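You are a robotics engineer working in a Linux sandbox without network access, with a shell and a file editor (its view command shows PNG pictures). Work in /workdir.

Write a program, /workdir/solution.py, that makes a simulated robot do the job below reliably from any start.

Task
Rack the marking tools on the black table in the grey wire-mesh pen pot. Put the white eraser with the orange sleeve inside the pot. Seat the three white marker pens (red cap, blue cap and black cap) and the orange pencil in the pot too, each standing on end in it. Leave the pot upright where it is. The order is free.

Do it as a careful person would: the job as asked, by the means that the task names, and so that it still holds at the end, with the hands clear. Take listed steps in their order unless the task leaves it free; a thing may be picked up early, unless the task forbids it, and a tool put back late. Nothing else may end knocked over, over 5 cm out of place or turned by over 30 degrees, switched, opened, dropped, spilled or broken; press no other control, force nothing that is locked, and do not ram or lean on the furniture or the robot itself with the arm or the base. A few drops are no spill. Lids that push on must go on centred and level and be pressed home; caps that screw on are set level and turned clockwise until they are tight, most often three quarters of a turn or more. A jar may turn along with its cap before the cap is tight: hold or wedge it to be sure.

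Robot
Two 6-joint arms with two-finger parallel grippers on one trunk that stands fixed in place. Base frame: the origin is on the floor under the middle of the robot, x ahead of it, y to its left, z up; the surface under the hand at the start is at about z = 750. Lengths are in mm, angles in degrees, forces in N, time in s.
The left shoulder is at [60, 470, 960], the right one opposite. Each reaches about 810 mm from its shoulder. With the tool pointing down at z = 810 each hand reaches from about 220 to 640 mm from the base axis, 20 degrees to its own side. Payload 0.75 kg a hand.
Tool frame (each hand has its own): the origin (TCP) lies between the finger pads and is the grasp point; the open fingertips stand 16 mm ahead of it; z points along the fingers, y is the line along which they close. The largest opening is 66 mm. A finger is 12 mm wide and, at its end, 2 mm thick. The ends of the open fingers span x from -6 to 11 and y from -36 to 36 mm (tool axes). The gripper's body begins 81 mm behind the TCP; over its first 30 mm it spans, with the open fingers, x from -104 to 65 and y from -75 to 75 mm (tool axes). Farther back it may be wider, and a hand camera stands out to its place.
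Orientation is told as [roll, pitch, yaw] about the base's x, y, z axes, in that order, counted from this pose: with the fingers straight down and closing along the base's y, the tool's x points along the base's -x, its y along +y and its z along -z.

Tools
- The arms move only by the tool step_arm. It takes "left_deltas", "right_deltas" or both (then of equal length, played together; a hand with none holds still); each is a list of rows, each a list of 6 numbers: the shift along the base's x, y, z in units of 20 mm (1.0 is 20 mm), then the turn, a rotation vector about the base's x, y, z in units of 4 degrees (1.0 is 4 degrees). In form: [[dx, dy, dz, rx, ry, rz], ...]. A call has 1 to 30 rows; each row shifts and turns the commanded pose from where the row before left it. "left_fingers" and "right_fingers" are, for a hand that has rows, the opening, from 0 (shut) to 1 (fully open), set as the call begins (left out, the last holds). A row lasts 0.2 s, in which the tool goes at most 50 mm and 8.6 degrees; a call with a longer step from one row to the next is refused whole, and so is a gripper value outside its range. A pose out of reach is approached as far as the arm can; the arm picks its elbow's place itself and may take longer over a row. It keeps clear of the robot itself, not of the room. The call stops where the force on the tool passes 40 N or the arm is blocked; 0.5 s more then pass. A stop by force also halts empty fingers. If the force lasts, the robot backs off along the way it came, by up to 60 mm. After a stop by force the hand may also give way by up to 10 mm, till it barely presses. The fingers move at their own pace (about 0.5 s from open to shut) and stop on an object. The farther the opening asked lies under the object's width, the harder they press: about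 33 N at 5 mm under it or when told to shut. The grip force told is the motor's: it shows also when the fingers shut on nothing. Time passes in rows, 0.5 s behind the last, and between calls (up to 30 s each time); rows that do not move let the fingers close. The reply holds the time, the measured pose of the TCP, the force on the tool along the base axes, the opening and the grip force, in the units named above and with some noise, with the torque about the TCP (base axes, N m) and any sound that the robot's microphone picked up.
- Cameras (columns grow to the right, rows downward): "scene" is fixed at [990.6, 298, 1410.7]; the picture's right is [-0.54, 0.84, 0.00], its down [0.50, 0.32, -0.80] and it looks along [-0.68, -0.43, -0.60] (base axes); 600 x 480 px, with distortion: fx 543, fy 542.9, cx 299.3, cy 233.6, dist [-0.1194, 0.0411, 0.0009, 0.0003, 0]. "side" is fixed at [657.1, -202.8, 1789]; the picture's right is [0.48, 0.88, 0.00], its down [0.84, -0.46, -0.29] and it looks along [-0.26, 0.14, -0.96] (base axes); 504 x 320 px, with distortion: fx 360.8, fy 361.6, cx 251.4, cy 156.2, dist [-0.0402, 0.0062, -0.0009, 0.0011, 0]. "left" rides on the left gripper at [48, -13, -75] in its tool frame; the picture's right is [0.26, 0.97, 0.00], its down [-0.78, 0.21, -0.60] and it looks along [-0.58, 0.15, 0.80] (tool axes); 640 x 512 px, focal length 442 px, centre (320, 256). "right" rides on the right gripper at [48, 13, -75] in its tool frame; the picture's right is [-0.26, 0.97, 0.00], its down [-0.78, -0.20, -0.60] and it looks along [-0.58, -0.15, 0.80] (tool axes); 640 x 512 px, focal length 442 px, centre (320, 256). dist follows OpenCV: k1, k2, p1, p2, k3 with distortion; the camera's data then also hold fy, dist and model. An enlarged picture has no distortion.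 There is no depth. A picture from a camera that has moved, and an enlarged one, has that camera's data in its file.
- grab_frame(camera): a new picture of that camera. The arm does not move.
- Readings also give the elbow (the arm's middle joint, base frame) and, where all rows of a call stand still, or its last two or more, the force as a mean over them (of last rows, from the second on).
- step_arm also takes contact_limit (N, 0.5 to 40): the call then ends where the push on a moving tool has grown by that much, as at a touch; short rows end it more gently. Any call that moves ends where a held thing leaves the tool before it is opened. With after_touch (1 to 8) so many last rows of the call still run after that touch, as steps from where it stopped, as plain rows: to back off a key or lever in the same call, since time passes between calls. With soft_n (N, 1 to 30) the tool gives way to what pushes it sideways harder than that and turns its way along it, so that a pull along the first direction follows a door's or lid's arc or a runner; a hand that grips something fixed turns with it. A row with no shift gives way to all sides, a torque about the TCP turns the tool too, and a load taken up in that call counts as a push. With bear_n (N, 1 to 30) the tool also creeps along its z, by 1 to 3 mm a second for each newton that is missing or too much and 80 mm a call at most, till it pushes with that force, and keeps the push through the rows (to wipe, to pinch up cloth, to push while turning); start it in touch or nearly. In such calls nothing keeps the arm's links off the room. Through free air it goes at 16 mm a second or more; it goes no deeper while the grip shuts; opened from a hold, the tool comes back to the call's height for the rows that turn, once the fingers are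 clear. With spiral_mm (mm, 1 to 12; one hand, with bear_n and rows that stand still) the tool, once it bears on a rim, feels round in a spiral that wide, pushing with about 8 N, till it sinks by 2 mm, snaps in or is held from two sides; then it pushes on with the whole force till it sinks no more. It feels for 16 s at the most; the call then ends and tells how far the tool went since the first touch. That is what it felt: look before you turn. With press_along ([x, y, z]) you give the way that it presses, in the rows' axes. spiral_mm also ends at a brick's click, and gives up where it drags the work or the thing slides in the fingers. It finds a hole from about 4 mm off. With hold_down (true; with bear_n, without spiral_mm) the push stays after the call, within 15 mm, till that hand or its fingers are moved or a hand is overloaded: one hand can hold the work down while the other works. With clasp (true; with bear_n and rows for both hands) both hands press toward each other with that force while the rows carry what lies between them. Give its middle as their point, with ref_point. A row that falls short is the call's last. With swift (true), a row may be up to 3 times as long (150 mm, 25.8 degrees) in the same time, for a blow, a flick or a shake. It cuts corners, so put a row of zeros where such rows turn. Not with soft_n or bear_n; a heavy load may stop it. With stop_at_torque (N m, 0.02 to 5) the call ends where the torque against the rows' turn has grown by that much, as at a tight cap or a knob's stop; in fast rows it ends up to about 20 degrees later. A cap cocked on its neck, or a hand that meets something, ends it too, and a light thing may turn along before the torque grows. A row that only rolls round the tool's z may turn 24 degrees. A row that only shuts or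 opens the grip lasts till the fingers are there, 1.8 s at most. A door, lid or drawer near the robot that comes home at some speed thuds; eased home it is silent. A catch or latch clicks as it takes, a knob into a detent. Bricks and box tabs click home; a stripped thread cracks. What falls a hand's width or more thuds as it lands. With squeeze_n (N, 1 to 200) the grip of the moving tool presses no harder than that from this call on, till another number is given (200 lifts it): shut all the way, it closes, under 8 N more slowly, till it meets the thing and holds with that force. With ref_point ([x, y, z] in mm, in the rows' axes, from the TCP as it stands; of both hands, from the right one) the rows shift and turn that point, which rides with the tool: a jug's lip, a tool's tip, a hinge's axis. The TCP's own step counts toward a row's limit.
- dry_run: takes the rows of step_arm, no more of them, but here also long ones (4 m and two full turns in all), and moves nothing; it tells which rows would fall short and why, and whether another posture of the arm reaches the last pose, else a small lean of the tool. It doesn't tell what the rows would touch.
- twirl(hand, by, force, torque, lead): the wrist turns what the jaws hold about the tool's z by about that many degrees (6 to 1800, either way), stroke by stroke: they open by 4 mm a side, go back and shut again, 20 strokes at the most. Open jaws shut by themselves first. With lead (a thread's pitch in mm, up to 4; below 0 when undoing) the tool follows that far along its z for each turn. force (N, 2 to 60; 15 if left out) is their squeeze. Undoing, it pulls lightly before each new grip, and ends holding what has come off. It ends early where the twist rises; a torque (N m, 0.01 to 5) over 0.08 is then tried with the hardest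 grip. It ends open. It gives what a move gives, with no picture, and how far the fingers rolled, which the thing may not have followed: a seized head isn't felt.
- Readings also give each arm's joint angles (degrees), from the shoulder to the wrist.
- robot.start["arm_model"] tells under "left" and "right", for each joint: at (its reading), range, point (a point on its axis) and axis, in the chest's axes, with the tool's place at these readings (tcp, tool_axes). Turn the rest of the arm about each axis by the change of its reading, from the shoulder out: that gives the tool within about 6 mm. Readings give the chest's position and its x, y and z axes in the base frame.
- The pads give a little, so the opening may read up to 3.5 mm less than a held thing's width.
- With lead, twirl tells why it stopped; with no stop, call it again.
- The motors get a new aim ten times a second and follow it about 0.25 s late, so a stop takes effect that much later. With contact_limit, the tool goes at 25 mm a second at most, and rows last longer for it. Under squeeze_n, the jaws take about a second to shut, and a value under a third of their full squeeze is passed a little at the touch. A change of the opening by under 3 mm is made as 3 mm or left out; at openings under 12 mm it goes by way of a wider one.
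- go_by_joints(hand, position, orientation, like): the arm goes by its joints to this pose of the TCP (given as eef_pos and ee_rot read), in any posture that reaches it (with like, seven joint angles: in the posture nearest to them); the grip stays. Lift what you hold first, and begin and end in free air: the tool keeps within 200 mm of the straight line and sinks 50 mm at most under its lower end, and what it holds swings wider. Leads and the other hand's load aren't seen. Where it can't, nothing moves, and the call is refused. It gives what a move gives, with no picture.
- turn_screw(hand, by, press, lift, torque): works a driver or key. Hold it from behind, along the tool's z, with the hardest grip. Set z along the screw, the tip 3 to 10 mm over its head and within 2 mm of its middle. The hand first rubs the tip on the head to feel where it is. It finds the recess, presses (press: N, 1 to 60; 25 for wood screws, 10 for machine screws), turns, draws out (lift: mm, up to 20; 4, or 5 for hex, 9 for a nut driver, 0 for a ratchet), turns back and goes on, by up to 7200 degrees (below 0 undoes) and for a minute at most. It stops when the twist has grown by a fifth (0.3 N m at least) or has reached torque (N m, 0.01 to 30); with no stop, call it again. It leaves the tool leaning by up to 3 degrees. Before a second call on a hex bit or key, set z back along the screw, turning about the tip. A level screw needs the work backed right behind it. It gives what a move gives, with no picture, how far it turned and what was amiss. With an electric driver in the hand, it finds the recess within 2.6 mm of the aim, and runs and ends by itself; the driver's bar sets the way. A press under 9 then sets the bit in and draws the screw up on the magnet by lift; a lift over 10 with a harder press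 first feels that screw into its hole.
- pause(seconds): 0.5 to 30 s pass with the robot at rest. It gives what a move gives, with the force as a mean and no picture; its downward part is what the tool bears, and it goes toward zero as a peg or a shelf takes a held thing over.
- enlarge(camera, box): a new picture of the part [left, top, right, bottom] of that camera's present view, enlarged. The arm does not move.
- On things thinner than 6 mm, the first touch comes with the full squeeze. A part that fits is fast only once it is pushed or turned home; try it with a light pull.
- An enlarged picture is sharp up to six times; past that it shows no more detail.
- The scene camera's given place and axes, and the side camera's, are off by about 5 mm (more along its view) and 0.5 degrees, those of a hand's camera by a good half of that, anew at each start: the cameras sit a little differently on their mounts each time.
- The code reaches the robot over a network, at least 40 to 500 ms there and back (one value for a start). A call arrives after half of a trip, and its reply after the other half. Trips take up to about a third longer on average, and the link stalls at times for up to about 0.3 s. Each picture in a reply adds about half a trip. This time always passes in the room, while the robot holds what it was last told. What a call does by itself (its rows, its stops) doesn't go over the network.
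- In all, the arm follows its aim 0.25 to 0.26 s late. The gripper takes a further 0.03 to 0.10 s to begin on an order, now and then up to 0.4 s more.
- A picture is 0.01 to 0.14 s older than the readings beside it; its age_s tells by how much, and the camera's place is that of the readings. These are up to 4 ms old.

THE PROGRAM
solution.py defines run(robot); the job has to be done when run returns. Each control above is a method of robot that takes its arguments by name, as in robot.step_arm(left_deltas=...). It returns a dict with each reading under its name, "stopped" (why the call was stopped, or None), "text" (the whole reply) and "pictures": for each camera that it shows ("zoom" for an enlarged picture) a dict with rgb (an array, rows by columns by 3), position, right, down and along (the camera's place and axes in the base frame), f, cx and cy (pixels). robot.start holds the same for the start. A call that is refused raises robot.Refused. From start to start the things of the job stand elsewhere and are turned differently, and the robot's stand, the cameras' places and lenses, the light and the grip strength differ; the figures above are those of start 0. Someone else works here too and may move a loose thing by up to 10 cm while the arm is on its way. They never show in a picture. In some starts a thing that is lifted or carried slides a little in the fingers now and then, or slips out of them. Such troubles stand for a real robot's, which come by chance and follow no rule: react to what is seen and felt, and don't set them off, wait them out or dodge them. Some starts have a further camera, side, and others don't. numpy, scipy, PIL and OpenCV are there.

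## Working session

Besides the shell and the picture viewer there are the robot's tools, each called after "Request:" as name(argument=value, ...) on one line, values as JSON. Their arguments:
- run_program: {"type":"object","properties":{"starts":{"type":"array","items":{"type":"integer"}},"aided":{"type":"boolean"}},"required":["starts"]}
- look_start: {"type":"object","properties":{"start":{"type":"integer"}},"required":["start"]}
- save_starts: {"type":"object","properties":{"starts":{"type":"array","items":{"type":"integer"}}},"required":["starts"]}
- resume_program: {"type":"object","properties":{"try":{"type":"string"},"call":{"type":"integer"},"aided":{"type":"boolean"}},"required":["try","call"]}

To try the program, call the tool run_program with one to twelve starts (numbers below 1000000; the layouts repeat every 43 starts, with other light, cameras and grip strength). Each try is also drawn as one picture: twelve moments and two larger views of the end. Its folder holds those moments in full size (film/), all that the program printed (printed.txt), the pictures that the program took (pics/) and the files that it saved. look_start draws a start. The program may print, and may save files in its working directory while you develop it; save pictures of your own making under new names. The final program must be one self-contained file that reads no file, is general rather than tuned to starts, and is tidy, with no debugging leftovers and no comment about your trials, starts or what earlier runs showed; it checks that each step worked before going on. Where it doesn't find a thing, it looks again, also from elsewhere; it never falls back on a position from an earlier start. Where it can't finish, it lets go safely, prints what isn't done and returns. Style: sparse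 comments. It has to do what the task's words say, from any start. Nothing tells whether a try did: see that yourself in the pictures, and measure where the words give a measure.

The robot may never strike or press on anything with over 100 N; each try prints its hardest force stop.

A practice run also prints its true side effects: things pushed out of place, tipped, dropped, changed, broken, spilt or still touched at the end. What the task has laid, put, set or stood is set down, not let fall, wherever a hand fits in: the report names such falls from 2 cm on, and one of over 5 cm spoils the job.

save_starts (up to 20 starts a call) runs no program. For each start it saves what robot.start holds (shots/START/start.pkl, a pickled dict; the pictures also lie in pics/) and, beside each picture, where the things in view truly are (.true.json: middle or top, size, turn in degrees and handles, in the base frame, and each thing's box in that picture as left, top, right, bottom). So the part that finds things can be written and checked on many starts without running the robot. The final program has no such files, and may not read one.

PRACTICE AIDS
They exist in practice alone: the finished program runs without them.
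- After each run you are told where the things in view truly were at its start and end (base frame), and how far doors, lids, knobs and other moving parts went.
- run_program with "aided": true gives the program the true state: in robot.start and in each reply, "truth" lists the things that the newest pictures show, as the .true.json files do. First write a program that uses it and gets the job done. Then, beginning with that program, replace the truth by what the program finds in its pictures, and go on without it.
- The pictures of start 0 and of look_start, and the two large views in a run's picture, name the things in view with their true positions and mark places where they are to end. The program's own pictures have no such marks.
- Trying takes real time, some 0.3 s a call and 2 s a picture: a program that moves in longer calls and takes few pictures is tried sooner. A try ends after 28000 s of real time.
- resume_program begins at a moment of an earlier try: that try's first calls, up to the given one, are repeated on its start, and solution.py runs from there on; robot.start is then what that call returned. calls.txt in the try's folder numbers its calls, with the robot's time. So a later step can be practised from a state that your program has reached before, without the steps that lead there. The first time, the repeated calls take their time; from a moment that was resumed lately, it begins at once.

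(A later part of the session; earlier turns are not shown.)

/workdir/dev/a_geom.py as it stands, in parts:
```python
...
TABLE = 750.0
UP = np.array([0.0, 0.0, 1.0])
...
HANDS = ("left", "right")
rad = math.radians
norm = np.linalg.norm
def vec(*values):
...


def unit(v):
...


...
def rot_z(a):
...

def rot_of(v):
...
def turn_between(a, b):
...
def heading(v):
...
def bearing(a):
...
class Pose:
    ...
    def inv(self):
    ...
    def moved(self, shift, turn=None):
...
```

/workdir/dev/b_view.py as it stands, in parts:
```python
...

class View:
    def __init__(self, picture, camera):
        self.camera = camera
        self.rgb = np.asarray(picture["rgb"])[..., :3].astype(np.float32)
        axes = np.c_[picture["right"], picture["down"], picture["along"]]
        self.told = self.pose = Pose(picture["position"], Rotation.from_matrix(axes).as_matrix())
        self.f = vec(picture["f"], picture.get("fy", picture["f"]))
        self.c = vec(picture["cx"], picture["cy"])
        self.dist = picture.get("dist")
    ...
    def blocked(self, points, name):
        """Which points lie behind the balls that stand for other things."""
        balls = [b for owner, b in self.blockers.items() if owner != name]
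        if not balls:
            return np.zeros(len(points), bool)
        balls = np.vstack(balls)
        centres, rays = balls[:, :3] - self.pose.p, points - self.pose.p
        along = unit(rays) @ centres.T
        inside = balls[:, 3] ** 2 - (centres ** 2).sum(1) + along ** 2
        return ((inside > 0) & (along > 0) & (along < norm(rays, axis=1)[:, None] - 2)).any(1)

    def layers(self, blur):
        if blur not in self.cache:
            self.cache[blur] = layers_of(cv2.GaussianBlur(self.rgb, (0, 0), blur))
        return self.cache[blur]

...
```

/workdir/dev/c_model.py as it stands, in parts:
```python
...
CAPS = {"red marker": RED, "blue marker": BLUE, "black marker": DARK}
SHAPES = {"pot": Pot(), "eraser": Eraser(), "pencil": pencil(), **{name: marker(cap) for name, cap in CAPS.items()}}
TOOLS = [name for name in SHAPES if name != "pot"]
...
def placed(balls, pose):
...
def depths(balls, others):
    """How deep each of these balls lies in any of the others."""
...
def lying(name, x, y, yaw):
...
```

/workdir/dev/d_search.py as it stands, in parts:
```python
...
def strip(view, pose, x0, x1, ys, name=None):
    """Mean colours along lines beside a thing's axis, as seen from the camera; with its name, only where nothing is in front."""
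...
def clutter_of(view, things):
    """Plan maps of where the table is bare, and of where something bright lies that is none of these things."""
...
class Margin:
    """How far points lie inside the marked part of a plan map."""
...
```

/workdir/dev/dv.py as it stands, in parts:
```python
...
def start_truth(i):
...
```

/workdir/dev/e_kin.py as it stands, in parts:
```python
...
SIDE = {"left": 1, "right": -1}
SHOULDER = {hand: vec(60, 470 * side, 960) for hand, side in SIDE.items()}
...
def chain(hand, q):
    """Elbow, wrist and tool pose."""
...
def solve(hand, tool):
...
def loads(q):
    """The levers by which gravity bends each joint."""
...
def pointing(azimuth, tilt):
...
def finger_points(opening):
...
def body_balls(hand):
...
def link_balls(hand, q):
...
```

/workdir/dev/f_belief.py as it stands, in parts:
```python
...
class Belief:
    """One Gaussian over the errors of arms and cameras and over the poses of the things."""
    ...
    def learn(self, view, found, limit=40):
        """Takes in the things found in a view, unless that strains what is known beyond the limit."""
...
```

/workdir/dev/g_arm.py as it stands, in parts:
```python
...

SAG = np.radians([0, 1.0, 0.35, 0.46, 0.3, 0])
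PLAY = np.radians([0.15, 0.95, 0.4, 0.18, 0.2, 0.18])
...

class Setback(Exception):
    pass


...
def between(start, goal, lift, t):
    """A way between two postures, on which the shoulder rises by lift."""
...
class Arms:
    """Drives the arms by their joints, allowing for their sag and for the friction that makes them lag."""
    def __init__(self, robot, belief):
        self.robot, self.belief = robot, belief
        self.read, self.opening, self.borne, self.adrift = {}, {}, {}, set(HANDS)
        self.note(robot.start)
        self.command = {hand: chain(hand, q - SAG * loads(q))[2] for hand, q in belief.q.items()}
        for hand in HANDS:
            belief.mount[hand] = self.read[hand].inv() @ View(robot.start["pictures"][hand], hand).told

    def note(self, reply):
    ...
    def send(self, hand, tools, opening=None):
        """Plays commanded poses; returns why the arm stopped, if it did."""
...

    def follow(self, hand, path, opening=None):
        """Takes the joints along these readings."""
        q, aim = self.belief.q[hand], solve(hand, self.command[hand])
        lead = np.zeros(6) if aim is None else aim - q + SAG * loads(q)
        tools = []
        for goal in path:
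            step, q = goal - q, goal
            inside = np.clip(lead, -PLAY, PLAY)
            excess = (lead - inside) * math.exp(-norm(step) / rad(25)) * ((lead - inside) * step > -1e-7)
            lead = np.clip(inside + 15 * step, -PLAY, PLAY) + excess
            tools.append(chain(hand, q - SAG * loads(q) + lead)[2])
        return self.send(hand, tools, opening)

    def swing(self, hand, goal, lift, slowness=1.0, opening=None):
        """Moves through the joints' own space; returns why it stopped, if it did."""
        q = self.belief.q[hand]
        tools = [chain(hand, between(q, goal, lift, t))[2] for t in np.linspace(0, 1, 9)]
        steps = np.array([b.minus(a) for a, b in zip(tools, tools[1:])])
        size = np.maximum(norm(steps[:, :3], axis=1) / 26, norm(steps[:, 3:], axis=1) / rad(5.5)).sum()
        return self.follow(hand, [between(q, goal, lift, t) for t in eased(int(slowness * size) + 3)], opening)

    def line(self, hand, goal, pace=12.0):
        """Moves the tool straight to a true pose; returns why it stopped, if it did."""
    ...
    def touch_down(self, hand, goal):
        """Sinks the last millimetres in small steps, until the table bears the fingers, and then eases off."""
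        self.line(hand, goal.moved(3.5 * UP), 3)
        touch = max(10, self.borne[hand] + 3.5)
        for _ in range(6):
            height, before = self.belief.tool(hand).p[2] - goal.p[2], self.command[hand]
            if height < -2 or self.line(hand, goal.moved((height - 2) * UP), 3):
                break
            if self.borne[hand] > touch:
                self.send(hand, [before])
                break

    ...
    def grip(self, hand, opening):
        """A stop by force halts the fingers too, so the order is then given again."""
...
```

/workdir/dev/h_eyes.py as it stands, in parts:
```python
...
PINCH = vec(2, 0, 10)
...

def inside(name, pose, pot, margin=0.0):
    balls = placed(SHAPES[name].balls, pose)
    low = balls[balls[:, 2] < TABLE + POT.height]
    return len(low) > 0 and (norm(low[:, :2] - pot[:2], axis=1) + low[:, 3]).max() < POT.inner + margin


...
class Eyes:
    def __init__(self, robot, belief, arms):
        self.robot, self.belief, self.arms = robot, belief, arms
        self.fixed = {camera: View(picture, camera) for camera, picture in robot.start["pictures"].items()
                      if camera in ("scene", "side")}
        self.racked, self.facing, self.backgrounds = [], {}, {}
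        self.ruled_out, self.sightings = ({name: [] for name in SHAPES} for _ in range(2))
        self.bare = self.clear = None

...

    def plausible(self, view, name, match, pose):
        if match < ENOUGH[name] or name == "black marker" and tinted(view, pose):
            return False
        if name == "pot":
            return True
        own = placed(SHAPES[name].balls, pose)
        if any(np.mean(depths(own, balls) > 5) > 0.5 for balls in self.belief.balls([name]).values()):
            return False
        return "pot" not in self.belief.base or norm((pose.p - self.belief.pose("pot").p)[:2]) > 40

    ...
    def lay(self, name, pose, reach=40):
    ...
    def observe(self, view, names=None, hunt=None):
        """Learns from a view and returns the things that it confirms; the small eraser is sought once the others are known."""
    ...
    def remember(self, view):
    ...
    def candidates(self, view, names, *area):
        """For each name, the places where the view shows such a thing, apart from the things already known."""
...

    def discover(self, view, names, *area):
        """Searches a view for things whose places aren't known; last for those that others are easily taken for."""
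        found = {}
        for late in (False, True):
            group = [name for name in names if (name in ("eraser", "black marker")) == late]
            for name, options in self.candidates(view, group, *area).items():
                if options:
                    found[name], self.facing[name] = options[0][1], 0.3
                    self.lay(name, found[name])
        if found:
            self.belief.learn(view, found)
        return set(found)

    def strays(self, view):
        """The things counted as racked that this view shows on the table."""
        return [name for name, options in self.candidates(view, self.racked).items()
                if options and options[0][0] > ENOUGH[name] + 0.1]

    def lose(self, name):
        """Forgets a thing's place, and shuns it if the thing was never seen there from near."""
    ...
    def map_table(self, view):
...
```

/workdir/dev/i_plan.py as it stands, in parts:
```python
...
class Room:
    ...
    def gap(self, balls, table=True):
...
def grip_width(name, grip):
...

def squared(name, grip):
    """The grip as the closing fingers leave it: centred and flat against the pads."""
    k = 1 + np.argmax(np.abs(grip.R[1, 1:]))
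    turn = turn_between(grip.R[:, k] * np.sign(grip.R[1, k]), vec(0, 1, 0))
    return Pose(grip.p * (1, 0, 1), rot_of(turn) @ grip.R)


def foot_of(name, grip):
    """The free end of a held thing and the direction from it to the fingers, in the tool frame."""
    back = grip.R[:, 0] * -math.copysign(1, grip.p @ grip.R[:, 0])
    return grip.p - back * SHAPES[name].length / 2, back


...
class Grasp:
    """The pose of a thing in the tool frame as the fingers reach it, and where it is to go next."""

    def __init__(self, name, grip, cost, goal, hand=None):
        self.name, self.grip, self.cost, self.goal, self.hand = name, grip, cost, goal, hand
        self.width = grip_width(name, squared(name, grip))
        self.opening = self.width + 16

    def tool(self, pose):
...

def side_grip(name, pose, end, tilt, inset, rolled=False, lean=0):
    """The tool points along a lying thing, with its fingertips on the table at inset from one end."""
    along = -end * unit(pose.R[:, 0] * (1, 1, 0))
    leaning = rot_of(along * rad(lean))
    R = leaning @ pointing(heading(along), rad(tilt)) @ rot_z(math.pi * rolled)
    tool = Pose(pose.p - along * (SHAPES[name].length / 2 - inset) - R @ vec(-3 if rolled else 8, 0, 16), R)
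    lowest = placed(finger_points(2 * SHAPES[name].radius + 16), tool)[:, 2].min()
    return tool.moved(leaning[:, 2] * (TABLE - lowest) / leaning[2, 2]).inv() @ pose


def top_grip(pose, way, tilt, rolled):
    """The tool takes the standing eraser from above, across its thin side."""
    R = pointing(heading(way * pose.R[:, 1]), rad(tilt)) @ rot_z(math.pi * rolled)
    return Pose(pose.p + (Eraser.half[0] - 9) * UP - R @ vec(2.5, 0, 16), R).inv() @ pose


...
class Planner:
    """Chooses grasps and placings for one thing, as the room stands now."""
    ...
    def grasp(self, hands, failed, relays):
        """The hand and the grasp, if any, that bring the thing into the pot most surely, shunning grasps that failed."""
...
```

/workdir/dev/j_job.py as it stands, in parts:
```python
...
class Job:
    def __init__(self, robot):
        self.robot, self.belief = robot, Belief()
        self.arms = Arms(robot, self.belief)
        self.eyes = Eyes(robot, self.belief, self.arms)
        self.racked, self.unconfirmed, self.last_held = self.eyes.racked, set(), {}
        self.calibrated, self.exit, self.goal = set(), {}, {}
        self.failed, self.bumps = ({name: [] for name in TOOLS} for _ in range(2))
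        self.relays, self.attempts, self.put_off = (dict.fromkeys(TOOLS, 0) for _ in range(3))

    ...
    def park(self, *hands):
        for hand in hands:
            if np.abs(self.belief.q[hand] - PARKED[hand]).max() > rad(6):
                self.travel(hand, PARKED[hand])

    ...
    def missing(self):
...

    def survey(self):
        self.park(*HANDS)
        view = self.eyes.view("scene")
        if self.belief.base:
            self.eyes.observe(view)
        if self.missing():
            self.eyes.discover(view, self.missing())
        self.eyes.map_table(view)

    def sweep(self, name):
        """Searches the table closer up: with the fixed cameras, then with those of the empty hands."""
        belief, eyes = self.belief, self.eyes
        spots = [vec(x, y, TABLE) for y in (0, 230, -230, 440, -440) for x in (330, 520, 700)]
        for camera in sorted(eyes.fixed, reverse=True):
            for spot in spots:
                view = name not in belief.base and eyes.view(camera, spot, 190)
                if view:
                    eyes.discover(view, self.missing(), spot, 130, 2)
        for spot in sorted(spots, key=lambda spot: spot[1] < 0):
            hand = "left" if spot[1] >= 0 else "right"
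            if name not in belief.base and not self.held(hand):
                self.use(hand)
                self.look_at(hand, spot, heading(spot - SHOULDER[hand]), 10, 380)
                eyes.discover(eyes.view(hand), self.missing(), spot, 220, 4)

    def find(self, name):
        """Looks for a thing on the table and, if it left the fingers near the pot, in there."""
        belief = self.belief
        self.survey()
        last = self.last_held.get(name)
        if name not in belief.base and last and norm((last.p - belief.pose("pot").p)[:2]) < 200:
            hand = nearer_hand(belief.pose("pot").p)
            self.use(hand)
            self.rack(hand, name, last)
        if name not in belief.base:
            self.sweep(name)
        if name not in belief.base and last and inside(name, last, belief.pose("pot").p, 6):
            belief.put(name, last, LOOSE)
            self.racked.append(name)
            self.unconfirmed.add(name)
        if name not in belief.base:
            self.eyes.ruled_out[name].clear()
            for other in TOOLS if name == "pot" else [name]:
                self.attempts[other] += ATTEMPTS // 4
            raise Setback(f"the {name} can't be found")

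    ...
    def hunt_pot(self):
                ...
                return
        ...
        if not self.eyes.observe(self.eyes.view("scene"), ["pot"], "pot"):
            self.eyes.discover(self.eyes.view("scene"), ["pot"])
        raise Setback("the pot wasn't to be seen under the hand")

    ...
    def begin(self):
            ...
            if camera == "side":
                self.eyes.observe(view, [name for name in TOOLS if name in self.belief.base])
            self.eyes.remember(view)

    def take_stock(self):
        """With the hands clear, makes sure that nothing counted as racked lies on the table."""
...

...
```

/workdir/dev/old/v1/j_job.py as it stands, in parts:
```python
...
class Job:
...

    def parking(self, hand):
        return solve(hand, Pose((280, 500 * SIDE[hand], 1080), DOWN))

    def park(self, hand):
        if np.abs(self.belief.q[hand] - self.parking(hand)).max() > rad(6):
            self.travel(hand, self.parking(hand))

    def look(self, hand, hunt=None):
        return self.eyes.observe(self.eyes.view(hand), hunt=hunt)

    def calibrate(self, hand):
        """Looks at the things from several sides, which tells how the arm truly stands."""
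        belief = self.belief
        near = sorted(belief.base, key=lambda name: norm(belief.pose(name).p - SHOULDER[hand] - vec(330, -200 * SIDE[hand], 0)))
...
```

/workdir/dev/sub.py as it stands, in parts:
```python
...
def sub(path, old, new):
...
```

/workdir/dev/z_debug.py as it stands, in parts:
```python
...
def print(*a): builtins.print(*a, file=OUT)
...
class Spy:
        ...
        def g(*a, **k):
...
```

```bash
cd /workdir/dev && mkdir -p old/v3 && cp [a-k]_*.py z_debug.py old/v3/ && cat sub.py && cat > /tmp/e1.py <<'EOF'
from sub import *
# controller
between('g_arm.py','SAG = np','class Setback','''SAG = np.radians([0, 1.05, 0.38, 0.43, 0.13, 0])
PLAY, PLAY_UNDER_LOAD = np.radians([0.14, 0.36, 0.37, 0.14, 0.17, 0.15]), np.radians([0, 0.59, 0, 0, 0, 0])
FULL_OPENING = 66.0


''')
sub('g_arm.py','''        self.note(robot.start)
''','''        self.trim = {hand: np.zeros(6) for hand in HANDS}
        self.note(robot.start)
''')
between('g_arm.py','    def follow(','    def swing(','''    def follow(self, hand, path, opening=None):
        """Takes the joints along these readings, and trims later commands by how far they fall short."""
        q, aim, trim = self.belief.q[hand], solve(hand, self.command[hand]), self.trim[hand]
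        lead = np.zeros(6) if aim is None else aim - q + SAG * loads(q) - trim
        tools = []
        for goal in path:
            play = PLAY + PLAY_UNDER_LOAD * np.abs(loads(goal))
            lead, q = np.clip(np.clip(lead, -play, play) + 15 * (goal - q), -play, play), goal
            tools.append(chain(hand, q - SAG * loads(q) + trim + lead)[2])
        stopped = self.send(hand, tools, opening)
        if not stopped:
            self.trim[hand] = np.clip(trim + 0.25 * np.clip(q - self.belief.q[hand], -rad(0.8), rad(0.8)), -rad(1.5), rad(1.5))
        return stopped

''')
between('g_arm.py','        for _ in range(6):\n            height, before','            if self.borne[hand] > touch','''        for height in (1.5, -0.5, -2.5, -4.5):
            before = self.command[hand]
            if self.belief.tool(hand).p[2] < goal.p[2] - 2 or self.line(hand, goal.moved(height * UP), 3):
                break
''')
# parking
sub('h_eyes.py','''    def plausible(self, view''','''    def parking(self, hand):
        """The resting posture in which an arm hides the least of the table from the fixed cameras."""
        spots = np.array([(x, y, TABLE) for x in range(240, 721, 30) for y in range(-440, 441, 40)])
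        options = []
        for waist in np.radians([8, 35, 55]) * SIDE[hand]:
            tool = Pose(SHOULDER[hand] + 220 * bearing(waist) + 30 * UP, pointing(waist, 0))
            q = solve(hand, tool)
            balls = np.vstack([placed(body_balls(hand), tool), link_balls(hand, q)]) + (0, 0, 0, 20)
            hidden = sum(behind(view.told.p, spots, balls).mean() for view in self.fixed.values())
            options.append((hidden + abs(waist) / 50, q))
        return min(options, key=lambda entry: entry[0])[1]

    def plausible(self, view''')
between('b_view.py','        if not balls:','    def layers(','''        return behind(self.pose.p, points, np.vstack(balls)) if balls else np.zeros(len(points), bool)

''')
sub('b_view.py','''class View:''','''def behind(eye, points, balls):
    centres, rays = balls[:, :3] - eye, points - eye
    along = unit(rays) @ centres.T
    inside = balls[:, 3] ** 2 - (centres ** 2).sum(1) + along ** 2
    return ((inside > 0) & (along > 0) & (along < norm(rays, axis=1)[:, None] - 2)).any(1)


class View:''')
sub('j_job.py','''        self.calibrated, self.exit''','''        self.parked = {hand: self.eyes.parking(hand) for hand in HANDS}
        self.calibrated, self.exit''')
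s=open('j_job.py').read().replace('PARKED[hand]','self.parked[hand]'); open('j_job.py','w').write(s)
# discovery from several views
between('h_eyes.py','    def discover(','    def strays(','''    def discover(self, views, names, *area):
        """Searches views for things whose places aren't known; last for those that others are easily taken for."""
        found = {}
        for late in (False, True):
            group = [name for name in names if (name in ("eraser", "black marker")) == late]
            finds = [(*options[0], view, name) for view in views
                     for name, options in self.candidates(view, group, *area).items() if options]
            for _, pose, view, name in sorted(finds, key=lambda find: -find[0]):
                if name not in found:
                    found[name], self.facing[name] = (view, pose), 0.3
                    self.lay(name, pose)
        for view in views:
            own = {name: pose for name, (source, pose) in found.items() if source is view}
            if own:
                self.belief.learn(view, own)

''')
between('j_job.py','    def survey(','    def sweep(','''    def survey(self):
        self.park(*HANDS)
        views = [self.eyes.view(camera) for camera in self.eyes.fixed]
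        for view in views if self.belief.base else ():
            self.eyes.observe(view)
        self.eyes.discover(views, self.missing())
        self.eyes.map_table(views)
        return views

''')
sub('j_job.py','eyes.discover(view, self.missing(), spot, 130, 2)','eyes.discover([view], self.missing(), spot, 130, 2)')
sub('j_job.py','eyes.discover(eyes.view(hand), self.missing()','eyes.discover([eyes.view(hand)], self.missing()')
sub('j_job.py','self.eyes.discover(self.eyes.view("scene"), ["pot"])','self.eyes.discover([self.eyes.view(camera) for camera in self.eyes.fixed], ["pot"])')
between('j_job.py','        self.survey()\n        for camera in self.eyes.fixed:','    def take_stock(','''        for view in self.survey():
            self.eyes.observe(view)
            self.eyes.remember(view)

''')
EOF
python3 /tmp/e1.py; grep -n "map_table\|clutter_of" *.py | grep -v old; cat sub.py
```

```text
import os; os.chdir('/workdir/dev')
def sub(path, old, new):
    s=open(path).read()
    assert s.count(old)==1, (path, s.count(old), old)
    open(path,'w').write(s.replace(old,new))
def between(path, start, end, new):
    s=open(path).read(); i=s.index(start); j=s.index(end,i) if end else len(s)
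    open(path,'w').write(s[:i]+new+s[j:])
d_search.py:235:def clutter_of(view, things):
h_eyes.py:239:    def map_table(self, view):
h_eyes.py:240:        bare, littered = clutter_of(view, self.shapes(self.belief.base))
j_job.py:90:        self.eyes.map_table(view)
t21.py:7:    bare,litter=clutter_of(v,[placed(SHAPES[n].balls,B.pose(n)) for n in B.base]); E.bare,E.clear=Margin(bare),Margin(~litter)
import os; os.chdir('/workdir/dev')
def sub(path, old, new):
    s=open(path).read()
    assert s.count(old)==1, (path, s.count(old), old)
    open(path,'w').write(s.replace(old,new))
def between(path, start, end, new):
    s=open(path).read(); i=s.index(start); j=s.index(end,i) if end else len(s)
    open(path,'w').write(s[:i]+new+s[j:])Traceback (most recent call last):
  File "/tmp/e1.py", line 1, in <module>
    from sub import *
ModuleNotFoundError: No module named 'sub'
```

```bash
cd /workdir/dev && export PYTHONPATH=/workdir/dev && python3 /tmp/e1.py && cat > /tmp/e2.py <<'EOF'
from sub import *
sub('j_job.py','self.eyes.map_table(views)','self.eyes.map_table(views[0])')
sub('j_job.py','''            self.eyes.observe(view)
            self.eyes.remember(view)''','''            self.eyes.observe(view, [name for name in TOOLS if name in self.belief.base])
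            self.eyes.remember(view)''')
sub('h_eyes.py','''        self.fixed = {camera: View(picture, camera) for camera, picture in robot.start["pictures"].items()
                      if camera in ("scene", "side")}''','''        pictures = robot.start["pictures"]
        self.fixed = {camera: View(pictures[camera], camera) for camera in ("scene", "side") if camera in pictures}''')
# colours of a marker
sub('h_eyes.py','''def inside(name''','''def runs_on_white(view, name, pose):
    """Whether the white of a marker's barrel goes on over its cap or past its butt."""
    surface = pose.moved(8 * unit(np.cross(pose.R[:, 0], np.cross(view.pose.p - pose.p, pose.R[:, 0]))))
    parts = [strip(view, surface, *x, vec(-4, 0, 4), name) for x in ((-50, 10), (30, 58), (-66.5, -62.5), (-90, -74))]
    barrel, cap, butt, beyond = (math.nan if part is None else np.median(part.min(1)) for part in parts)
    return cap > 0.75 * barrel or butt > 0.75 * barrel and beyond > 0.75 * barrel


def inside(name''')
sub('h_eyes.py','''        if name == "pot":
            return True
        own''','''        if name in CAPS and runs_on_white(view, name, pose):
            return False
        if name == "pot":
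            return True
        own''')
# skew grasps
between('i_plan.py','def squared(','def foot_of(','''def squared(name, grip):
    """The grip as the closing fingers leave it: centred and flat against the pads."""
    k = 1 + np.argmax(np.abs(grip.R[1, 1:]))
    turn = turn_between(grip.R[:, k] * np.sign(grip.R[1, k]), vec(0, 1, 0))
    turned = Pose(PINCH, rot_of(turn)) @ grip.moved(-PINCH)
    return Pose(turned.p * (1, 0, 1), turned.R)


''')
sub('i_plan.py','''    def __init__(self, name, grip, cost, goal, hand=None):
        self.name, self.grip, self.cost, self.goal, self.hand = name, grip, cost, goal, hand
        self.width = grip_width(name, squared(name, grip))
        self.opening = self.width + 16
''','''    def __init__(self, name, grip, cost, goal, opening=None):
        self.name, self.grip, self.cost, self.goal = name, grip, cost, goal
        self.width = grip_width(name, squared(name, grip))
        self.opening = opening or self.width + 16
''')
between('i_plan.py','def side_grip(','def top_grip(','''def side_grip(name, pose, end, tilt, inset, rolled=False, lean=0, skew=0):
    """The tool points along a lying thing, or skew to it, with its fingertips on the table at inset from one end.

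    Returns the grip and the opening that it needs."""
    along = -end * unit(pose.R[:, 0] * (1, 1, 0))
    azimuth, across = heading(along) + rad(skew), np.cross(UP, along)
    leaning = rot_of(bearing(azimuth) * rad(lean))
    R = leaning @ pointing(azimuth, rad(tilt)) @ rot_z(math.pi * rolled)
    tool = Pose(pose.p - along * (SHAPES[name].length / 2 - inset) - R @ vec(-3 if rolled else 8, 0, 16), R)
    opening = 2 * SHAPES[name].half @ np.abs(across @ pose.R) + 16
    if skew:
        tips = placed(finger_points(0), tool)[:, :3]
        offsets = (tips[tips[:, 2] < tips[:, 2].min() + 2 * (pose.p[2] - TABLE) - 2] - pose.p) @ across
        tool = tool.moved(-across * (offsets.min() + offsets.max()) / 2)
        opening = (opening - 10 + np.ptp(offsets) * abs(math.sin(rad(skew)))) / math.cos(rad(skew))
    lowest = placed(finger_points(opening), tool)[:, 2].min()
    return tool.moved(leaning[:, 2] * (TABLE - lowest) / leaning[2, 2]).inv() @ pose, opening


''')
EOF
echo
```

```text
(no output)
```

```bash
cd /workdir/dev && export PYTHONPATH=/workdir/dev && python3 - <<'EOF'
s=open('/tmp/e2.py').read()
i=s.index("between('i_plan.py','def side_grip(")
s=s[:i]+'''between('i_plan.py','def side_grip(','def top_grip(',\'\'\'def side_grasp(name, pose, cost, goal, end, tilt, inset, rolled=False, lean=0, skew=0):
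    """The tool points along a lying thing, or skew to it, with its fingertips on the table at inset from one end."""
    along = -end * unit(pose.R[:, 0] * (1, 1, 0))
    across, ahead, sine = np.cross(UP, along), bearing(heading(along) + rad(skew)), math.sin(rad(skew))
    width, height = 2 * SHAPES[name].half @ np.abs(across @ pose.R), 2 * (pose.p[2] - TABLE)
    rear = height * (1 if name == "eraser" else 0.75) * math.tan(rad(tilt + (20 if rolled else 13)))
    front = 11 * math.cos(rad(tilt))
    opening = (width + 16 - abs(skew) / 7 + (rear + front) * abs(sine)) / math.cos(rad(skew))
    rise = (opening + width) / 2 * math.sin(rad(abs(lean))) / (0.45 * height)
    leaning = rot_of(ahead * rad(lean))
    R = leaning @ pointing(heading(ahead), rad(tilt)) @ rot_z(math.pi * rolled)
    spot = pose.p - along * (SHAPES[name].length / 2 - inset) + across * sine * (rear - front) / 2
    tool = Pose(spot - R @ vec(-3 if rolled else 8, 0, 16), R)
    tool = tool.moved(leaning[:, 2] * (TABLE - placed(finger_points(opening), tool)[:, 2].min()) / leaning[2, 2])
    cost += 1.5 * rise ** 2 + (skew / 30) ** 2 if rise < 1 and opening <= FULL_OPENING else math.inf
    return Grasp(name, tool.inv() @ pose, cost, goal, opening)


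\'\'\')
sub('i_plan.py','Grasp(name, side_grip(name, pose, end, tilt, 9), abs(tilt - 42) / 30, "stand")','side_grasp(name, pose, abs(tilt - 42) / 30, "stand", end, tilt, 9)')
sub('i_plan.py','Grasp(name, side_grip(name, pose, end, tilt, 22 if name == "pencil" and end > 0 else 13), abs(tilt - 40) / 60, "pot")','side_grasp(name, pose, abs(tilt - 40) / 60, "pot", end, tilt, 22 if name == "pencil" and end > 0 else 13)')
between('i_plan.py','    return [Grasp(name, side_grip(name, pose, end, tilt, inset, rolled, lean)','class Placing',\'\'\'    return [side_grasp(name, pose, 0.3 * rolled + 0.4 * (inset < middle) + abs(tilt - 12) / 80, "lay", end, tilt, inset, rolled, lean, skew)
            for end in (1, -1) for tilt in (12, 0, 24, 36, 47) for inset in (middle, 0.3 * middle + 4) for rolled in (False, True)
            for lean in (0, 7, -7, 13, -13) for skew in (0, 20, -20, 38, -38) if not skew or inset > 20]


\'\'\')
sub('i_plan.py',\'\'\'            tries -= 1
\'\'\',\'\'\'            turned = placed(SHAPES[self.name].balls, grasp.tool(pose) @ squared(self.name, grasp.grip))
            if self.room.gap(turned, table=False) < min(self.room.gap(placed(SHAPES[self.name].balls, pose), table=False), 5) - 3:
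                continue
            tries -= 1
\'\'\')
sub('j_job.py',\'\'\'                self.put_off[name] += 1
\'\'\',\'\'\'                self.put_off[name] += 1
                if self.put_off[name] % 3 == 0:
                    self.eyes.lose(name, for_good=True)
\'\'\')
sub('j_job.py',\'\'\'                self.eyes.sightings[name].clear()
                self.eyes.lose(name)
\'\'\',\'\'\'                self.eyes.lose(name, for_good=True)
\'\'\')
sub('h_eyes.py',\'\'\'    def lose(self, name):
        """Forgets a thing's place, and shuns it if the thing was never seen there from near."""
        place = self.belief.pose(name).p
\'\'\',\'\'\'    def lose(self, name, for_good=False):
        """Forgets a thing's place, and shuns it if told to or if the thing was never seen there from near."""
        place = self.belief.pose(name).p
        if for_good:
            self.sightings[name].clear()
\'\'\')
'''
open('/tmp/e2.py','w').write(s)
EOF
python3 /tmp/e2.py && cat load.py && cat > t37.py <<'EOF'
exec(open('load.py').read())
class R: pass
s,tr=start_truth(17); r=R(); r.start=s
def plan(name,pose,others):
    B=Belief(); A=Arms(r,B); E=Eyes(r,B,A)
    for n,P in others.items(): E.lay(n,P)
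    E.lay(name,pose)
    v=View(s['pictures']['scene'],'scene')
    bare,litter=clutter_of(v,[placed(SHAPES[n].balls,P) for n,P in tr.items()]); E.bare,E.clear=Margin(bare),Margin(np.ones_like(litter))
    pl=Planner(E,name,[]); t0=time.time(); h,g=pl.grasp(HANDS,[],0)
    if not g: return 'none'
    T=g.tool(B.pose(name))
    return f'{h[0]} {pl.cost:.1f} {g.goal} W{g.opening:.0f} skew {math.degrees(math.asin(g.grip.R[1,0])):.0f} lean {math.degrees(math.asin(T.R[2,1])):.0f} tilt {math.degrees(math.acos(-T.R[2,2])):.0f} {time.time()-t0:.0f}s'
print(plan('eraser',tr['eraser'],tr)); print(plan('eraser',lying('eraser',593,61,rad(-106)),tr))
for name in ('eraser','red marker','pencil'):
    for d in (620,650,670,690,710):
        print(name,d,' | '.join(plan(name,lying(name,*(SHOULDER['left']+d*bearing(rad(-40)))[:2],rad(-40+a)),{'pot':lying('pot',450,250,0)}) for a in (45,65,90)),flush=True)
EOF
python3 t37.py
```

```text
import glob as _g
for _f in sorted(_g.glob('/workdir/dev/[a-k]_*.py'))+['/workdir/dev/dv.py']: exec(compile(open(_f).read(),_f,'exec'))
cv2.setNumThreads(1)Traceback (most recent call last):
  File "/workdir/dev/t37.py", line 1, in <module>
    exec(open('load.py').read())
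    ~~~~^^^^^^^^^^^^^^^^^^^^^^^^
  File "<string>", line 2, in <module>
  File "/workdir/dev/a_geom.py", line 5, in <module>
    import cv2
ModuleNotFoundError: No module named 'cv2'
```

```bash
cd /workdir/dev && echo $PYTHONPATH; python3 t37.py
```

```text
none
none
eraser 620 l 1.7 stand W38 skew 0 lean 0 tilt 42 2s | l 2.4 stand W38 skew 0 lean 0 tilt 42 2s | r 2.4 stand W38 skew 0 lean 0 tilt 42 2s
eraser 650 l 1.7 stand W38 skew 0 lean 0 tilt 42 2s | r 2.7 stand W38 skew 0 lean 0 tilt 48 2s | r 2.5 stand W38 skew 0 lean 0 tilt 42 2s
eraser 670 l 2.6 stand W38 skew 0 lean 0 tilt 42 2s | r 2.8 stand W38 skew 0 lean 0 tilt 48 2s | r 2.7 stand W38 skew 0 lean 0 tilt 42 2s
eraser 690 l 2.9 lay W48 skew 20 lean 0 tilt 47 0s | r 2.9 stand W38 skew 0 lean 0 tilt 48 2s | r 2.8 stand W38 skew 0 lean 0 tilt 42 2s
eraser 710 l 4.1 lay W48 skew 20 lean -7 tilt 47 0s | r 3.1 stand W38 skew 0 lean 0 tilt 48 2s | r 3.3 stand W38 skew 0 lean 0 tilt 42 2s
red marker 620 l 0.0 pot W34 skew 0 lean 0 tilt 40 0s | l 0.4 pot W34 skew 0 lean 0 tilt 40 0s | r 1.3 lay W34 skew 0 lean 0 tilt 36 1s
red marker 650 l 0.0 pot W34 skew 0 lean 0 tilt 40 0s | l 1.4 lay W42 skew 20 lean -7 tilt 37 1s | r 1.4 lay W34 skew 0 lean 0 tilt 36 1s
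red marker 670 l 0.1 pot W34 skew 0 lean 0 tilt 40 0s | r 1.9 lay W34 skew 0 lean 7 tilt 37 1s | r 1.2 lay W34 skew 0 lean 0 tilt 36 1s
red marker 690 l 0.7 pot W34 skew 0 lean 0 tilt 47 0s | r 1.9 lay W34 skew 0 lean 7 tilt 37 1s | r 1.7 lay W34 skew 0 lean 0 tilt 36 1s
red marker 710 l 2.0 lay W44 skew 20 lean 0 tilt 47 1s | r 2.0 lay W34 skew 0 lean 7 tilt 37 1s | r 1.8 lay W34 skew 0 lean 0 tilt 36 1s
pencil 620 l 0.1 pot W23 skew 0 lean 0 tilt 40 0s | l 0.6 pot W23 skew 0 lean 0 tilt 40 0s | r 1.2 lay W23 skew 0 lean 0 tilt 36 1s
pencil 650 l 0.1 pot W23 skew 0 lean 0 tilt 40 0s | l 1.4 lay W28 skew 20 lean 0 tilt 47 1s | r 1.3 lay W23 skew 0 lean 0 tilt 36 1s
pencil 670 l 0.2 pot W23 skew 0 lean 0 tilt 40 0s | r 2.0 lay W23 skew 0 lean 0 tilt 47 1s | r 1.3 lay W23 skew 0 lean 0 tilt 36 1s
pencil 690 l 0.7 pot W23 skew 0 lean 0 tilt 47 0s | r 2.1 lay W23 skew 0 lean 0 tilt 47 1s | r 1.5 lay W23 skew 0 lean 0 tilt 36 1s
pencil 710 l 2.2 lay W28 skew 20 lean 0 tilt 47 0s | r 2.3 lay W23 skew 0 lean 0 tilt 47 1s | r 1.5 lay W23 skew 0 lean 0 tilt 36 1s/workdir/dev/d_search.py:249: RuntimeWarning: overflow encountered in multiply
  self.depth = CELL * cv2.distanceTransform(marked.astype(np.uint8), cv2.DIST_L2, 3)
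```

```bash
cd /workdir/dev && python3 - <<'EOF'
from sub import *
sub('i_plan.py','for tilt in (12, 0, 24, 36, 47) for inset','for tilt in (12, 0, 24, 36, 45, 52) for inset')
sub('i_plan.py','if not skew or inset > 20]','if abs(skew) <= inset + 8]')
sub('d_search.py','CELL * cv2.distanceTransform(marked.astype(np.uint8), cv2.DIST_L2, 3)','CELL * np.minimum(cv2.distanceTransform(marked.astype(np.uint8), cv2.DIST_L2, 3), 99)')
EOF
cat > t38.py <<'EOF'
exec(open('load.py').read())
class R: pass
def plan(s,tr,name,pose,others):
    r=R(); r.start=s
    B=Belief(); A=Arms(r,B); E=Eyes(r,B,A)
    for n,P in others.items(): E.lay(n,P)
    E.lay(name,pose)
    v=View(s['pictures']['scene'],'scene')
    bare,litter=clutter_of(v,[placed(SHAPES[n].balls,P) for n,P in tr.items()]); E.bare,E.clear=Margin(bare),Margin(~litter)
    pl=Planner(E,name,[]); t0=time.time(); h,g=pl.grasp(HANDS,[],0)
    if not g: return 'none'
    T=g.tool(B.pose(name))
    return f'{h[0]} {pl.cost:.1f} {g.goal} W{g.opening:.0f} skew {math.degrees(math.asin(g.grip.R[1,0])):.0f} lean {math.degrees(math.asin(T.R[2,1])):.0f} tilt {math.degrees(math.acos(-T.R[2,2])):.0f} {time.time()-t0:.0f}s'
if __name__=='__main__':
  part=int(sys.argv[1]); rng=np.random.default_rng(part)
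  if part==0:
    s,tr=start_truth(17); print(plan(s,tr,'eraser',tr['eraser'],tr)); print(plan(s,tr,'eraser',lying('eraser',593,61,rad(-106)),tr))
  n=0
  for i in range(part,30,2):
    s,tr=start_truth(i)
    for name in ('eraser','eraser','eraser','red marker','black marker'):
        for _ in range(50):
            P=lying(name,*(tr[name].p[:2]+rng.uniform(-60,60,2)),rng.uniform(0,6.3))
            own=placed(SHAPES[name].balls,P)
            if norm(own[:,:2]-tr['pot'].p[:2],axis=1).min()>65 and all(depths(own,placed(SHAPES[o].balls,tr[o])).max()<-12 for o in TOOLS if o!=name): break
        d=min(norm((P.p-S)[:2]) for S in SHOULDER.values())
        if d<560 and norm((P.p-tr['pot'].p)[:2])>130: n+=1; continue
        print(i,name,P.p[:2].round(),f'yaw {math.degrees(heading(P.R[:,0])):.0f} d {d:.0f} pot {norm((P.p-tr["pot"].p)[:2]):.0f}:',plan(s,tr,name,P,tr),flush=True)
  print('easy',n)
EOF
(python3 t38.py 0 > /tmp/o0 & python3 t38.py 1 > /tmp/o1; wait); cat /tmp/o0 /tmp/o1
```

```text
none
none
0 eraser [ 601. -154.] yaw 15 d 627 pot 106: none
0 eraser [598. -98.] yaw -164 d 654 pot 101: none
0 eraser [637. -88.] yaw 1 d 692 pot 142: r 9.9 lay W59 skew -38 lean 7 tilt 37 0s
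0 red marker [542.  84.] yaw -97 d 617 pot 212: l 0.8 pot W34 skew -0 lean 0 tilt 24 1s
2 eraser [479.  39.] yaw 10 d 601 pot 200: r 1.6 stand W38 skew -0 lean 0 tilt 42 2s
2 eraser [458.  68.] yaw -126 d 565 pot 173: l 1.6 stand W38 skew 0 lean 0 tilt 35 2s
2 eraser [517.  34.] yaw -0 d 631 pot 207: l 1.9 stand W38 skew 0 lean 0 tilt 35 2s
4 eraser [411. 103.] yaw 112 d 508 pot 130: l 1.2 lay W38 skew 0 lean 0 tilt 12 1s
4 eraser [382. 147.] yaw -23 d 456 pot 102: l 5.4 stand W38 skew -0 lean 0 tilt 42 2s
4 black marker [557. -70.] yaw -135 d 638 pot 320: r 0.9 lay W34 skew -0 lean 0 tilt 12 1s
6 eraser [450.  62.] yaw 163 d 565 pot 131: l 1.5 stand W38 skew -0 lean 0 tilt 42 2s
6 eraser [506.  72.] yaw 19 d 598 pot 129: l 1.7 stand W38 skew 0 lean 0 tilt 42 2s
6 eraser [459.  68.] yaw 33 d 566 pot 125: l 1.3 stand W38 skew -0 lean 0 tilt 42 2s
6 red marker [621. 225.] yaw -117 d 612 pot 162: l 1.7 lay W34 skew 0 lean -13 tilt 18 1s
8 eraser [472. -11.] yaw -25 d 617 pot 249: l 2.4 stand W38 skew -0 lean 0 tilt 35 3s
8 eraser [512.  29.] yaw -180 d 632 pot 215: l 2.8 lay W38 skew -0 lean 0 tilt 36 1s
8 eraser [510. -12.] yaw -1 d 642 pot 254: r 1.9 stand W38 skew -0 lean 0 tilt 42 4s
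8 red marker [664. 363.] yaw -86 d 613 pot 236: l 2.1 lay W42 skew -20 lean 0 tilt 36 1s
8 black marker [460.  66.] yaw -76 d 569 pot 173: l 1.2 pot W34 skew -0 lean 0 tilt 24 0s
10 red marker [527.  65.] yaw -14 d 618 pot 286: l 1.0 pot W34 skew 0 lean 0 tilt 24 0s
12 eraser [585.  47.] yaw 84 d 674 pot 196: l 3.0 lay W47 skew 20 lean 0 tilt 45 0s
12 eraser [582. 100.] yaw 96 d 640 pot 184: l 1.6 stand W38 skew -0 lean 0 tilt 42 2s
12 eraser [551.  42.] yaw -24 d 651 pot 165: l 2.1 lay W38 skew 0 lean 0 tilt 24 1s
14 red marker [608.  48.] yaw 87 d 692 pot 109: l 2.0 lay W44 skew 20 lean 0 tilt 45 1s
16 red marker [618. 140.] yaw -161 d 648 pot 262: l 0.1 pot W34 skew -0 lean 0 tilt 40 0s
18 eraser [482.  -3.] yaw 16 d 629 pot 213: r 1.6 stand W38 skew -0 lean 0 tilt 42 2s
18 eraser [532. -62.] yaw -60 d 624 pot 253: l 2.3 stand W38 skew -0 lean 0 tilt 42 2s
18 red marker [519. 250.] yaw -106 d 509 pot 88: l 0.0 pot W34 skew -0 lean 0 tilt 40 0s
20 eraser [476. -46.] yaw 155 d 594 pot 203: l 2.6 stand W38 skew 0 lean 0 tilt 42 3s
20 eraser [528.  25.] yaw -80 d 645 pot 116: r 2.7 lay W47 skew -20 lean 0 tilt 45 1s
20 eraser [506. -60.] yaw -48 d 606 pot 202: l 2.9 stand W38 skew -0 lean 0 tilt 35 2s
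20 red marker [758. 241.] yaw 124 d 734 pot 210: l 3.4 lay W44 skew 20 lean 0 tilt 45 1s
20 black marker [647. -73.] yaw 66 d 709 pot 212: r 1.6 lay W34 skew -0 lean 0 tilt 45 1s
22 eraser [ 583. -181.] yaw -119 d 597 pot 256: r 5.2 stand W38 skew -0 lean 0 tilt 42 8s
22 eraser [ 592. -167.] yaw -90 d 612 pot 249: r 6.5 stand W38 skew -0 lean 0 tilt 42 8s
22 eraser [ 580. -248.] yaw 51 d 566 pot 315: r 3.6 stand W38 skew -0 lean 0 tilt 42 7s
22 red marker [609. 239.] yaw 60 d 596 pot 251: l 0.9 lay W34 skew -0 lean -7 tilt 14 1s
24 eraser [562. -80.] yaw 115 d 636 pot 194: r 5.0 lay W44 skew 20 lean -7 tilt 25 0s
24 eraser [468. -70.] yaw 70 d 571 pot 191: r 2.4 stand W38 skew 0 lean 0 tilt 42 2s
24 eraser [514. -79.] yaw -13 d 600 pot 190: r 1.8 stand W38 skew -0 lean 0 tilt 42 2s
24 red marker [536. 240.] yaw -91 d 528 pot 129: l 0.1 pot W34 skew -0 lean 0 tilt 40 0s
26 eraser [ 577. -209.] yaw -31 d 579 pot 152: r 1.4 lay W38 skew -0 lean 0 tilt 12 1s
26 eraser [ 564. -156.] yaw 46 d 594 pot 101: r 2.1 lay W44 skew -20 lean 0 tilt 24 1s
26 red marker [505.  73.] yaw -46 d 596 pot 152: l 0.6 pot W34 skew 0 lean 0 tilt 24 0s
easy 31
1 eraser [556. -55.] yaw 52 d 647 pot 198: r 3.4 stand W38 skew -0 lean 0 tilt 35 3s
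1 eraser [ 609. -132.] yaw 153 d 645 pot 291: r 4.2 lay W46 skew 20 lean 7 tilt 37 1s
1 eraser [ 594. -120.] yaw -162 d 639 pot 273: r 4.6 stand W38 skew -0 lean 0 tilt 35 5s
1 red marker [504. 229.] yaw -166 d 505 pot 129: l 0.1 lay W34 skew -0 lean 0 tilt 12 1s
3 eraser [526.  76.] yaw 146 d 611 pot 174: l 1.6 lay W38 skew -0 lean 0 tilt 24 1s
3 eraser [496.  91.] yaw -89 d 578 pot 170: l 3.5 stand W38 skew -0 lean 0 tilt 35 2s
3 eraser [506. 118.] yaw -6 d 568 pot 142: l 1.6 lay W38 skew 0 lean 0 tilt 12 2s
5 red marker [548.  67.] yaw -52 d 633 pot 266: l 1.4 pot W34 skew -0 lean 0 tilt 24 0s
9 eraser [604. 205.] yaw 102 d 605 pot 122: l 3.9 lay W38 skew -0 lean 0 tilt 12 1s
9 eraser [544. 182.] yaw -69 d 563 pot 95: l 3.3 lay W43 skew -20 lean -7 tilt 14 1s
9 eraser [634. 123.] yaw 174 d 670 pot 196: l 2.1 stand W38 skew -0 lean 0 tilt 42 2s
9 red marker [649. 394.] yaw -147 d 594 pot 197: l 1.3 pot W34 skew -0 lean 0 tilt 24 0s
13 eraser [627. 173.] yaw -68 d 640 pot 177: l 1.4 stand W38 skew -0 lean 0 tilt 42 2s
13 eraser [564. 162.] yaw 71 d 591 pot 113: l 3.0 stand W38 skew -0 lean 0 tilt 35 2s
13 eraser [643. 126.] yaw 93 d 676 pot 187: l 2.8 lay W47 skew 20 lean 0 tilt 45 0s
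15 red marker [651. 156.] yaw -74 d 669 pot 194: l 0.1 pot W34 skew 0 lean 0 tilt 40 0s
17 eraser [601.  66.] yaw 28 d 675 pot 110: l 3.6 lay W62 skew 38 lean 0 tilt 45 0s
17 eraser [577.  32.] yaw 48 d 678 pot 150: r 4.2 stand W38 skew 0 lean 0 tilt 42 2s
17 eraser [579. 100.] yaw 106 d 637 pot 88: none
19 red marker [602. 122.] yaw -172 d 644 pot 267: l 0.8 pot W34 skew -0 lean 0 tilt 24 1s
21 eraser [ 576. -198.] yaw 138 d 583 pot 121: r 2.5 lay W38 skew -0 lean 7 tilt 7 1s
21 eraser [ 579. -215.] yaw 6 d 578 pot 136: r 1.4 lay W38 skew -0 lean 0 tilt 12 1s
21 eraser [ 592. -158.] yaw 103 d 617 pot 107: r 2.0 lay W46 skew 20 lean 0 tilt 36 0s
21 red marker [585. 132.] yaw 76 d 624 pot 251: l 1.5 lay W42 skew 20 lean 0 tilt 36 1s
23 eraser [ 548. -156.] yaw -54 d 580 pot 319: r 2.1 lay W38 skew 0 lean 7 tilt 14 1s
23 eraser [501. -90.] yaw -132 d 582 pot 253: r 1.2 lay W38 skew -0 lean 0 tilt 12 1s
23 red marker [626. 243.] yaw 172 d 610 pot 134: l 1.0 lay W34 skew -0 lean -7 tilt 14 1s
25 eraser [469.  24.] yaw -142 d 605 pot 124: r 3.7 stand W38 skew 0 lean 0 tilt 35 2s
25 eraser [457.  23.] yaw 91 d 598 pot 134: r 1.8 lay W38 skew 0 lean 0 tilt 36 2s
25 eraser [515.  -7.] yaw -139 d 649 pot 114: r 1.8 lay W38 skew 0 lean 0 tilt 24 3s
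27 eraser [510. -57.] yaw 48 d 611 pot 119: r 2.6 lay W46 skew -20 lean 0 tilt 36 1s
27 eraser [488. -36.] yaw -14 d 610 pot 92: r 5.2 lay W54 skew -38 lean -7 tilt 14 1s
27 eraser [538.   6.] yaw -118 d 667 pot 139: r 3.1 lay W47 skew 20 lean 0 tilt 45 0s
29 eraser [421.  99.] yaw 12 d 518 pot 126: l 1.6 stand W38 skew -0 lean 0 tilt 42 2s
easy 41
```

```bash
cd /workdir/dev && cat > t39.py <<'EOF'
exec(open('t38.py').read().split("if __name__")[0])
s,tr=start_truth(17); r=R(); r.start=s
B=Belief(); A=Arms(r,B); E=Eyes(r,B,A)
for n,P in tr.items(): E.lay(n,P)
v=View(s['pictures']['scene'],'scene'); E.map_table(v)
pl=Planner(E,'eraser',[]); P=B.pose('eraser'); print(P.p,pl.room.pot)
out=[]
for hand in HANDS:
  for end in (1,-1):
    for tilt in (0,12,24,36,45,49,52):
      for inset in (9,13,31):
        for lean in (0,7,-7,13,-13,17,-17):
          for skew in (0,10,-10,20,-20,30,-30,38,-38):
            g=side_grasp('eraser',P,0,'lay',end,tilt,inset,False,lean,skew); T=g.tool(P); q=solve(hand,T)
            if q is None or g.opening>66: continue
            body=pl.room.gap(np.vstack([placed(body_balls(hand),T),link_balls(hand,q)]))
            if body>2 and q[2]>rad(33): out.append((abs(lean)+abs(skew)/5,hand,end,tilt,inset,lean,skew,np.degrees(q).round(),round(body),round(g.opening),round(g.cost,1)))
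for o in sorted(out,key=lambda o:o[0])[:40]: print(o[1:])
EOF
python3 t39.py
```

```text
[578.  66. 756.] [630. 172. 750.]
('right', 1, 52, 9, 0, 0, array([ 37.,  73.,  37.,  52.,  37., -70.]), 10, 38, np.float64(0.0))
('right', 1, 52, 13, 0, 0, array([ 38.,  75.,  34.,  50.,  37., -68.]), 10, 38, np.float64(0.0))
('right', 1, 45, 9, 0, -10, array([ 40.,  72.,  36.,  31.,  34., -43.]), 22, 42, np.float64(0.1))
('right', 1, 49, 9, 0, -10, array([ 40.,  69.,  43.,  41.,  28., -54.]), 16, 42, np.float64(0.1))
('right', 1, 49, 13, 0, -10, array([ 40.,  70.,  40.,  40.,  29., -52.]), 16, 42, np.float64(0.1))
('right', 1, 52, 9, 0, -10, array([ 40.,  68.,  46.,  52.,  24., -64.]), 10, 43, np.float64(0.1))
('right', 1, 52, 13, 0, -10, array([ 40.,  69.,  44.,  49.,  25., -62.]), 10, 43, np.float64(0.1))
('right', 1, 45, 9, 0, -20, array([ 43.,  69.,  42.,  18.,  26., -24.]), 22, 47, np.float64(0.4))
('right', 1, 45, 13, 0, -20, array([ 43.,  70.,  39.,  17.,  27., -23.]), 22, 47, np.float64(0.4))
('right', 1, 49, 9, 0, -20, array([ 43.,  67.,  48.,  28.,  19., -34.]), 16, 48, np.float64(0.4))
('right', 1, 49, 13, 0, -20, array([ 43.,  68.,  45.,  26.,  20., -32.]), 16, 48, np.float64(0.4))
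('right', 1, 49, 31, 0, -20, array([ 44.,  74.,  34.,  19.,  25., -24.]), 16, 48, np.float64(0.4))
('right', 1, 52, 9, 0, -20, array([ 42.,  66.,  51.,  40.,  15., -46.]), 10, 49, np.float64(0.4))
('right', 1, 52, 13, 0, -20, array([ 43.,  67.,  49.,  37.,  15., -43.]), 10, 49, np.float64(0.4))
('right', 1, 52, 31, 0, -20, array([ 43.,  72.,  39.,  26.,  19., -31.]), 10, 49, np.float64(0.4))
('right', 1, 45, 9, 0, -30, array([45., 68., 43., -2., 24.,  3.]), 22, 55, np.float64(1.0))
('right', 1, 45, 13, 0, -30, array([45., 69., 40., -2., 25.,  3.]), 22, 55, np.float64(1.0))
('right', 1, 49, 9, 0, -30, array([45., 66., 49., -3., 16.,  4.]), 16, 56, np.float64(1.0))
('right', 1, 49, 13, 0, -30, array([45., 67., 47., -3., 17.,  4.]), 16, 56, np.float64(1.0))
('right', 1, 49, 31, 0, -30, array([46., 73., 35., -4., 23.,  5.]), 16, 56, np.float64(1.0))
('right', 1, 52, 9, 0, -30, array([45., 66., 52., -5., 10.,  5.]), 10, 58, np.float64(1.0))
('right', 1, 52, 13, 0, -30, array([45., 67., 50., -5., 11.,  6.]), 10, 58, np.float64(1.0))
('right', 1, 52, 31, 0, -30, array([46., 71., 40., -6., 17.,  7.]), 10, 58, np.float64(1.0))
('right', 1, 45, 9, -7, 0, array([ 40.,  72.,  35.,  34.,  36., -58.]), 23, 38, np.float64(0.7))
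('right', 1, 49, 9, -7, 0, array([ 39.,  70.,  41.,  45.,  31., -69.]), 16, 38, np.float64(0.7))
('right', 1, 49, 13, -7, 0, array([ 39.,  71.,  38.,  43.,  32., -67.]), 16, 38, np.float64(0.7))
('right', 1, 52, 9, -7, 0, array([ 39.,  69.,  44.,  54.,  29., -78.]), 11, 38, np.float64(0.7))
('right', 1, 52, 13, -7, 0, array([ 39.,  70.,  42.,  52.,  30., -76.]), 11, 38, np.float64(0.7))
('right', 1, 45, 9, 0, -38, array([ 47.,  69.,  41., -18.,  26.,  24.]), 22, 62, np.float64(1.6))
('right', 1, 45, 13, 0, -38, array([ 47.,  70.,  38., -17.,  28.,  23.]), 22, 62, np.float64(1.6))
('right', 1, 49, 9, 0, -38, array([ 47.,  67.,  47., -27.,  19.,  33.]), 16, 65, np.float64(1.6))
('right', 1, 49, 13, 0, -38, array([ 47.,  68.,  45., -26.,  20.,  32.]), 16, 65, np.float64(1.6))
('right', 1, 45, 9, -7, -10, array([ 42.,  69.,  42.,  24.,  27., -42.]), 23, 42, np.float64(0.9))
('right', 1, 45, 13, -7, -10, array([ 42.,  70.,  39.,  22.,  28., -40.]), 23, 42, np.float64(0.9))
('right', 1, 49, 9, 7, -10, array([ 38.,  72.,  37.,  44.,  35., -52.]), 20, 42, np.float64(0.9))
('right', 1, 49, 9, -7, -10, array([ 42.,  67.,  47.,  36.,  21., -54.]), 17, 42, np.float64(0.9))
('right', 1, 49, 13, 7, -10, array([ 39.,  73.,  34.,  43.,  36., -49.]), 20, 42, np.float64(0.9))
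('right', 1, 49, 13, -7, -10, array([ 42.,  68.,  45.,  34.,  22., -52.]), 17, 42, np.float64(0.9))
('right', 1, 49, 31, -7, -10, array([ 43.,  74.,  33.,  26.,  27., -43.]), 17, 42, np.float64(0.9))
('right', 1, 52, 9, 7, -10, array([ 38.,  70.,  42.,  53.,  31., -60.]), 15, 43, np.float64(0.9))
```

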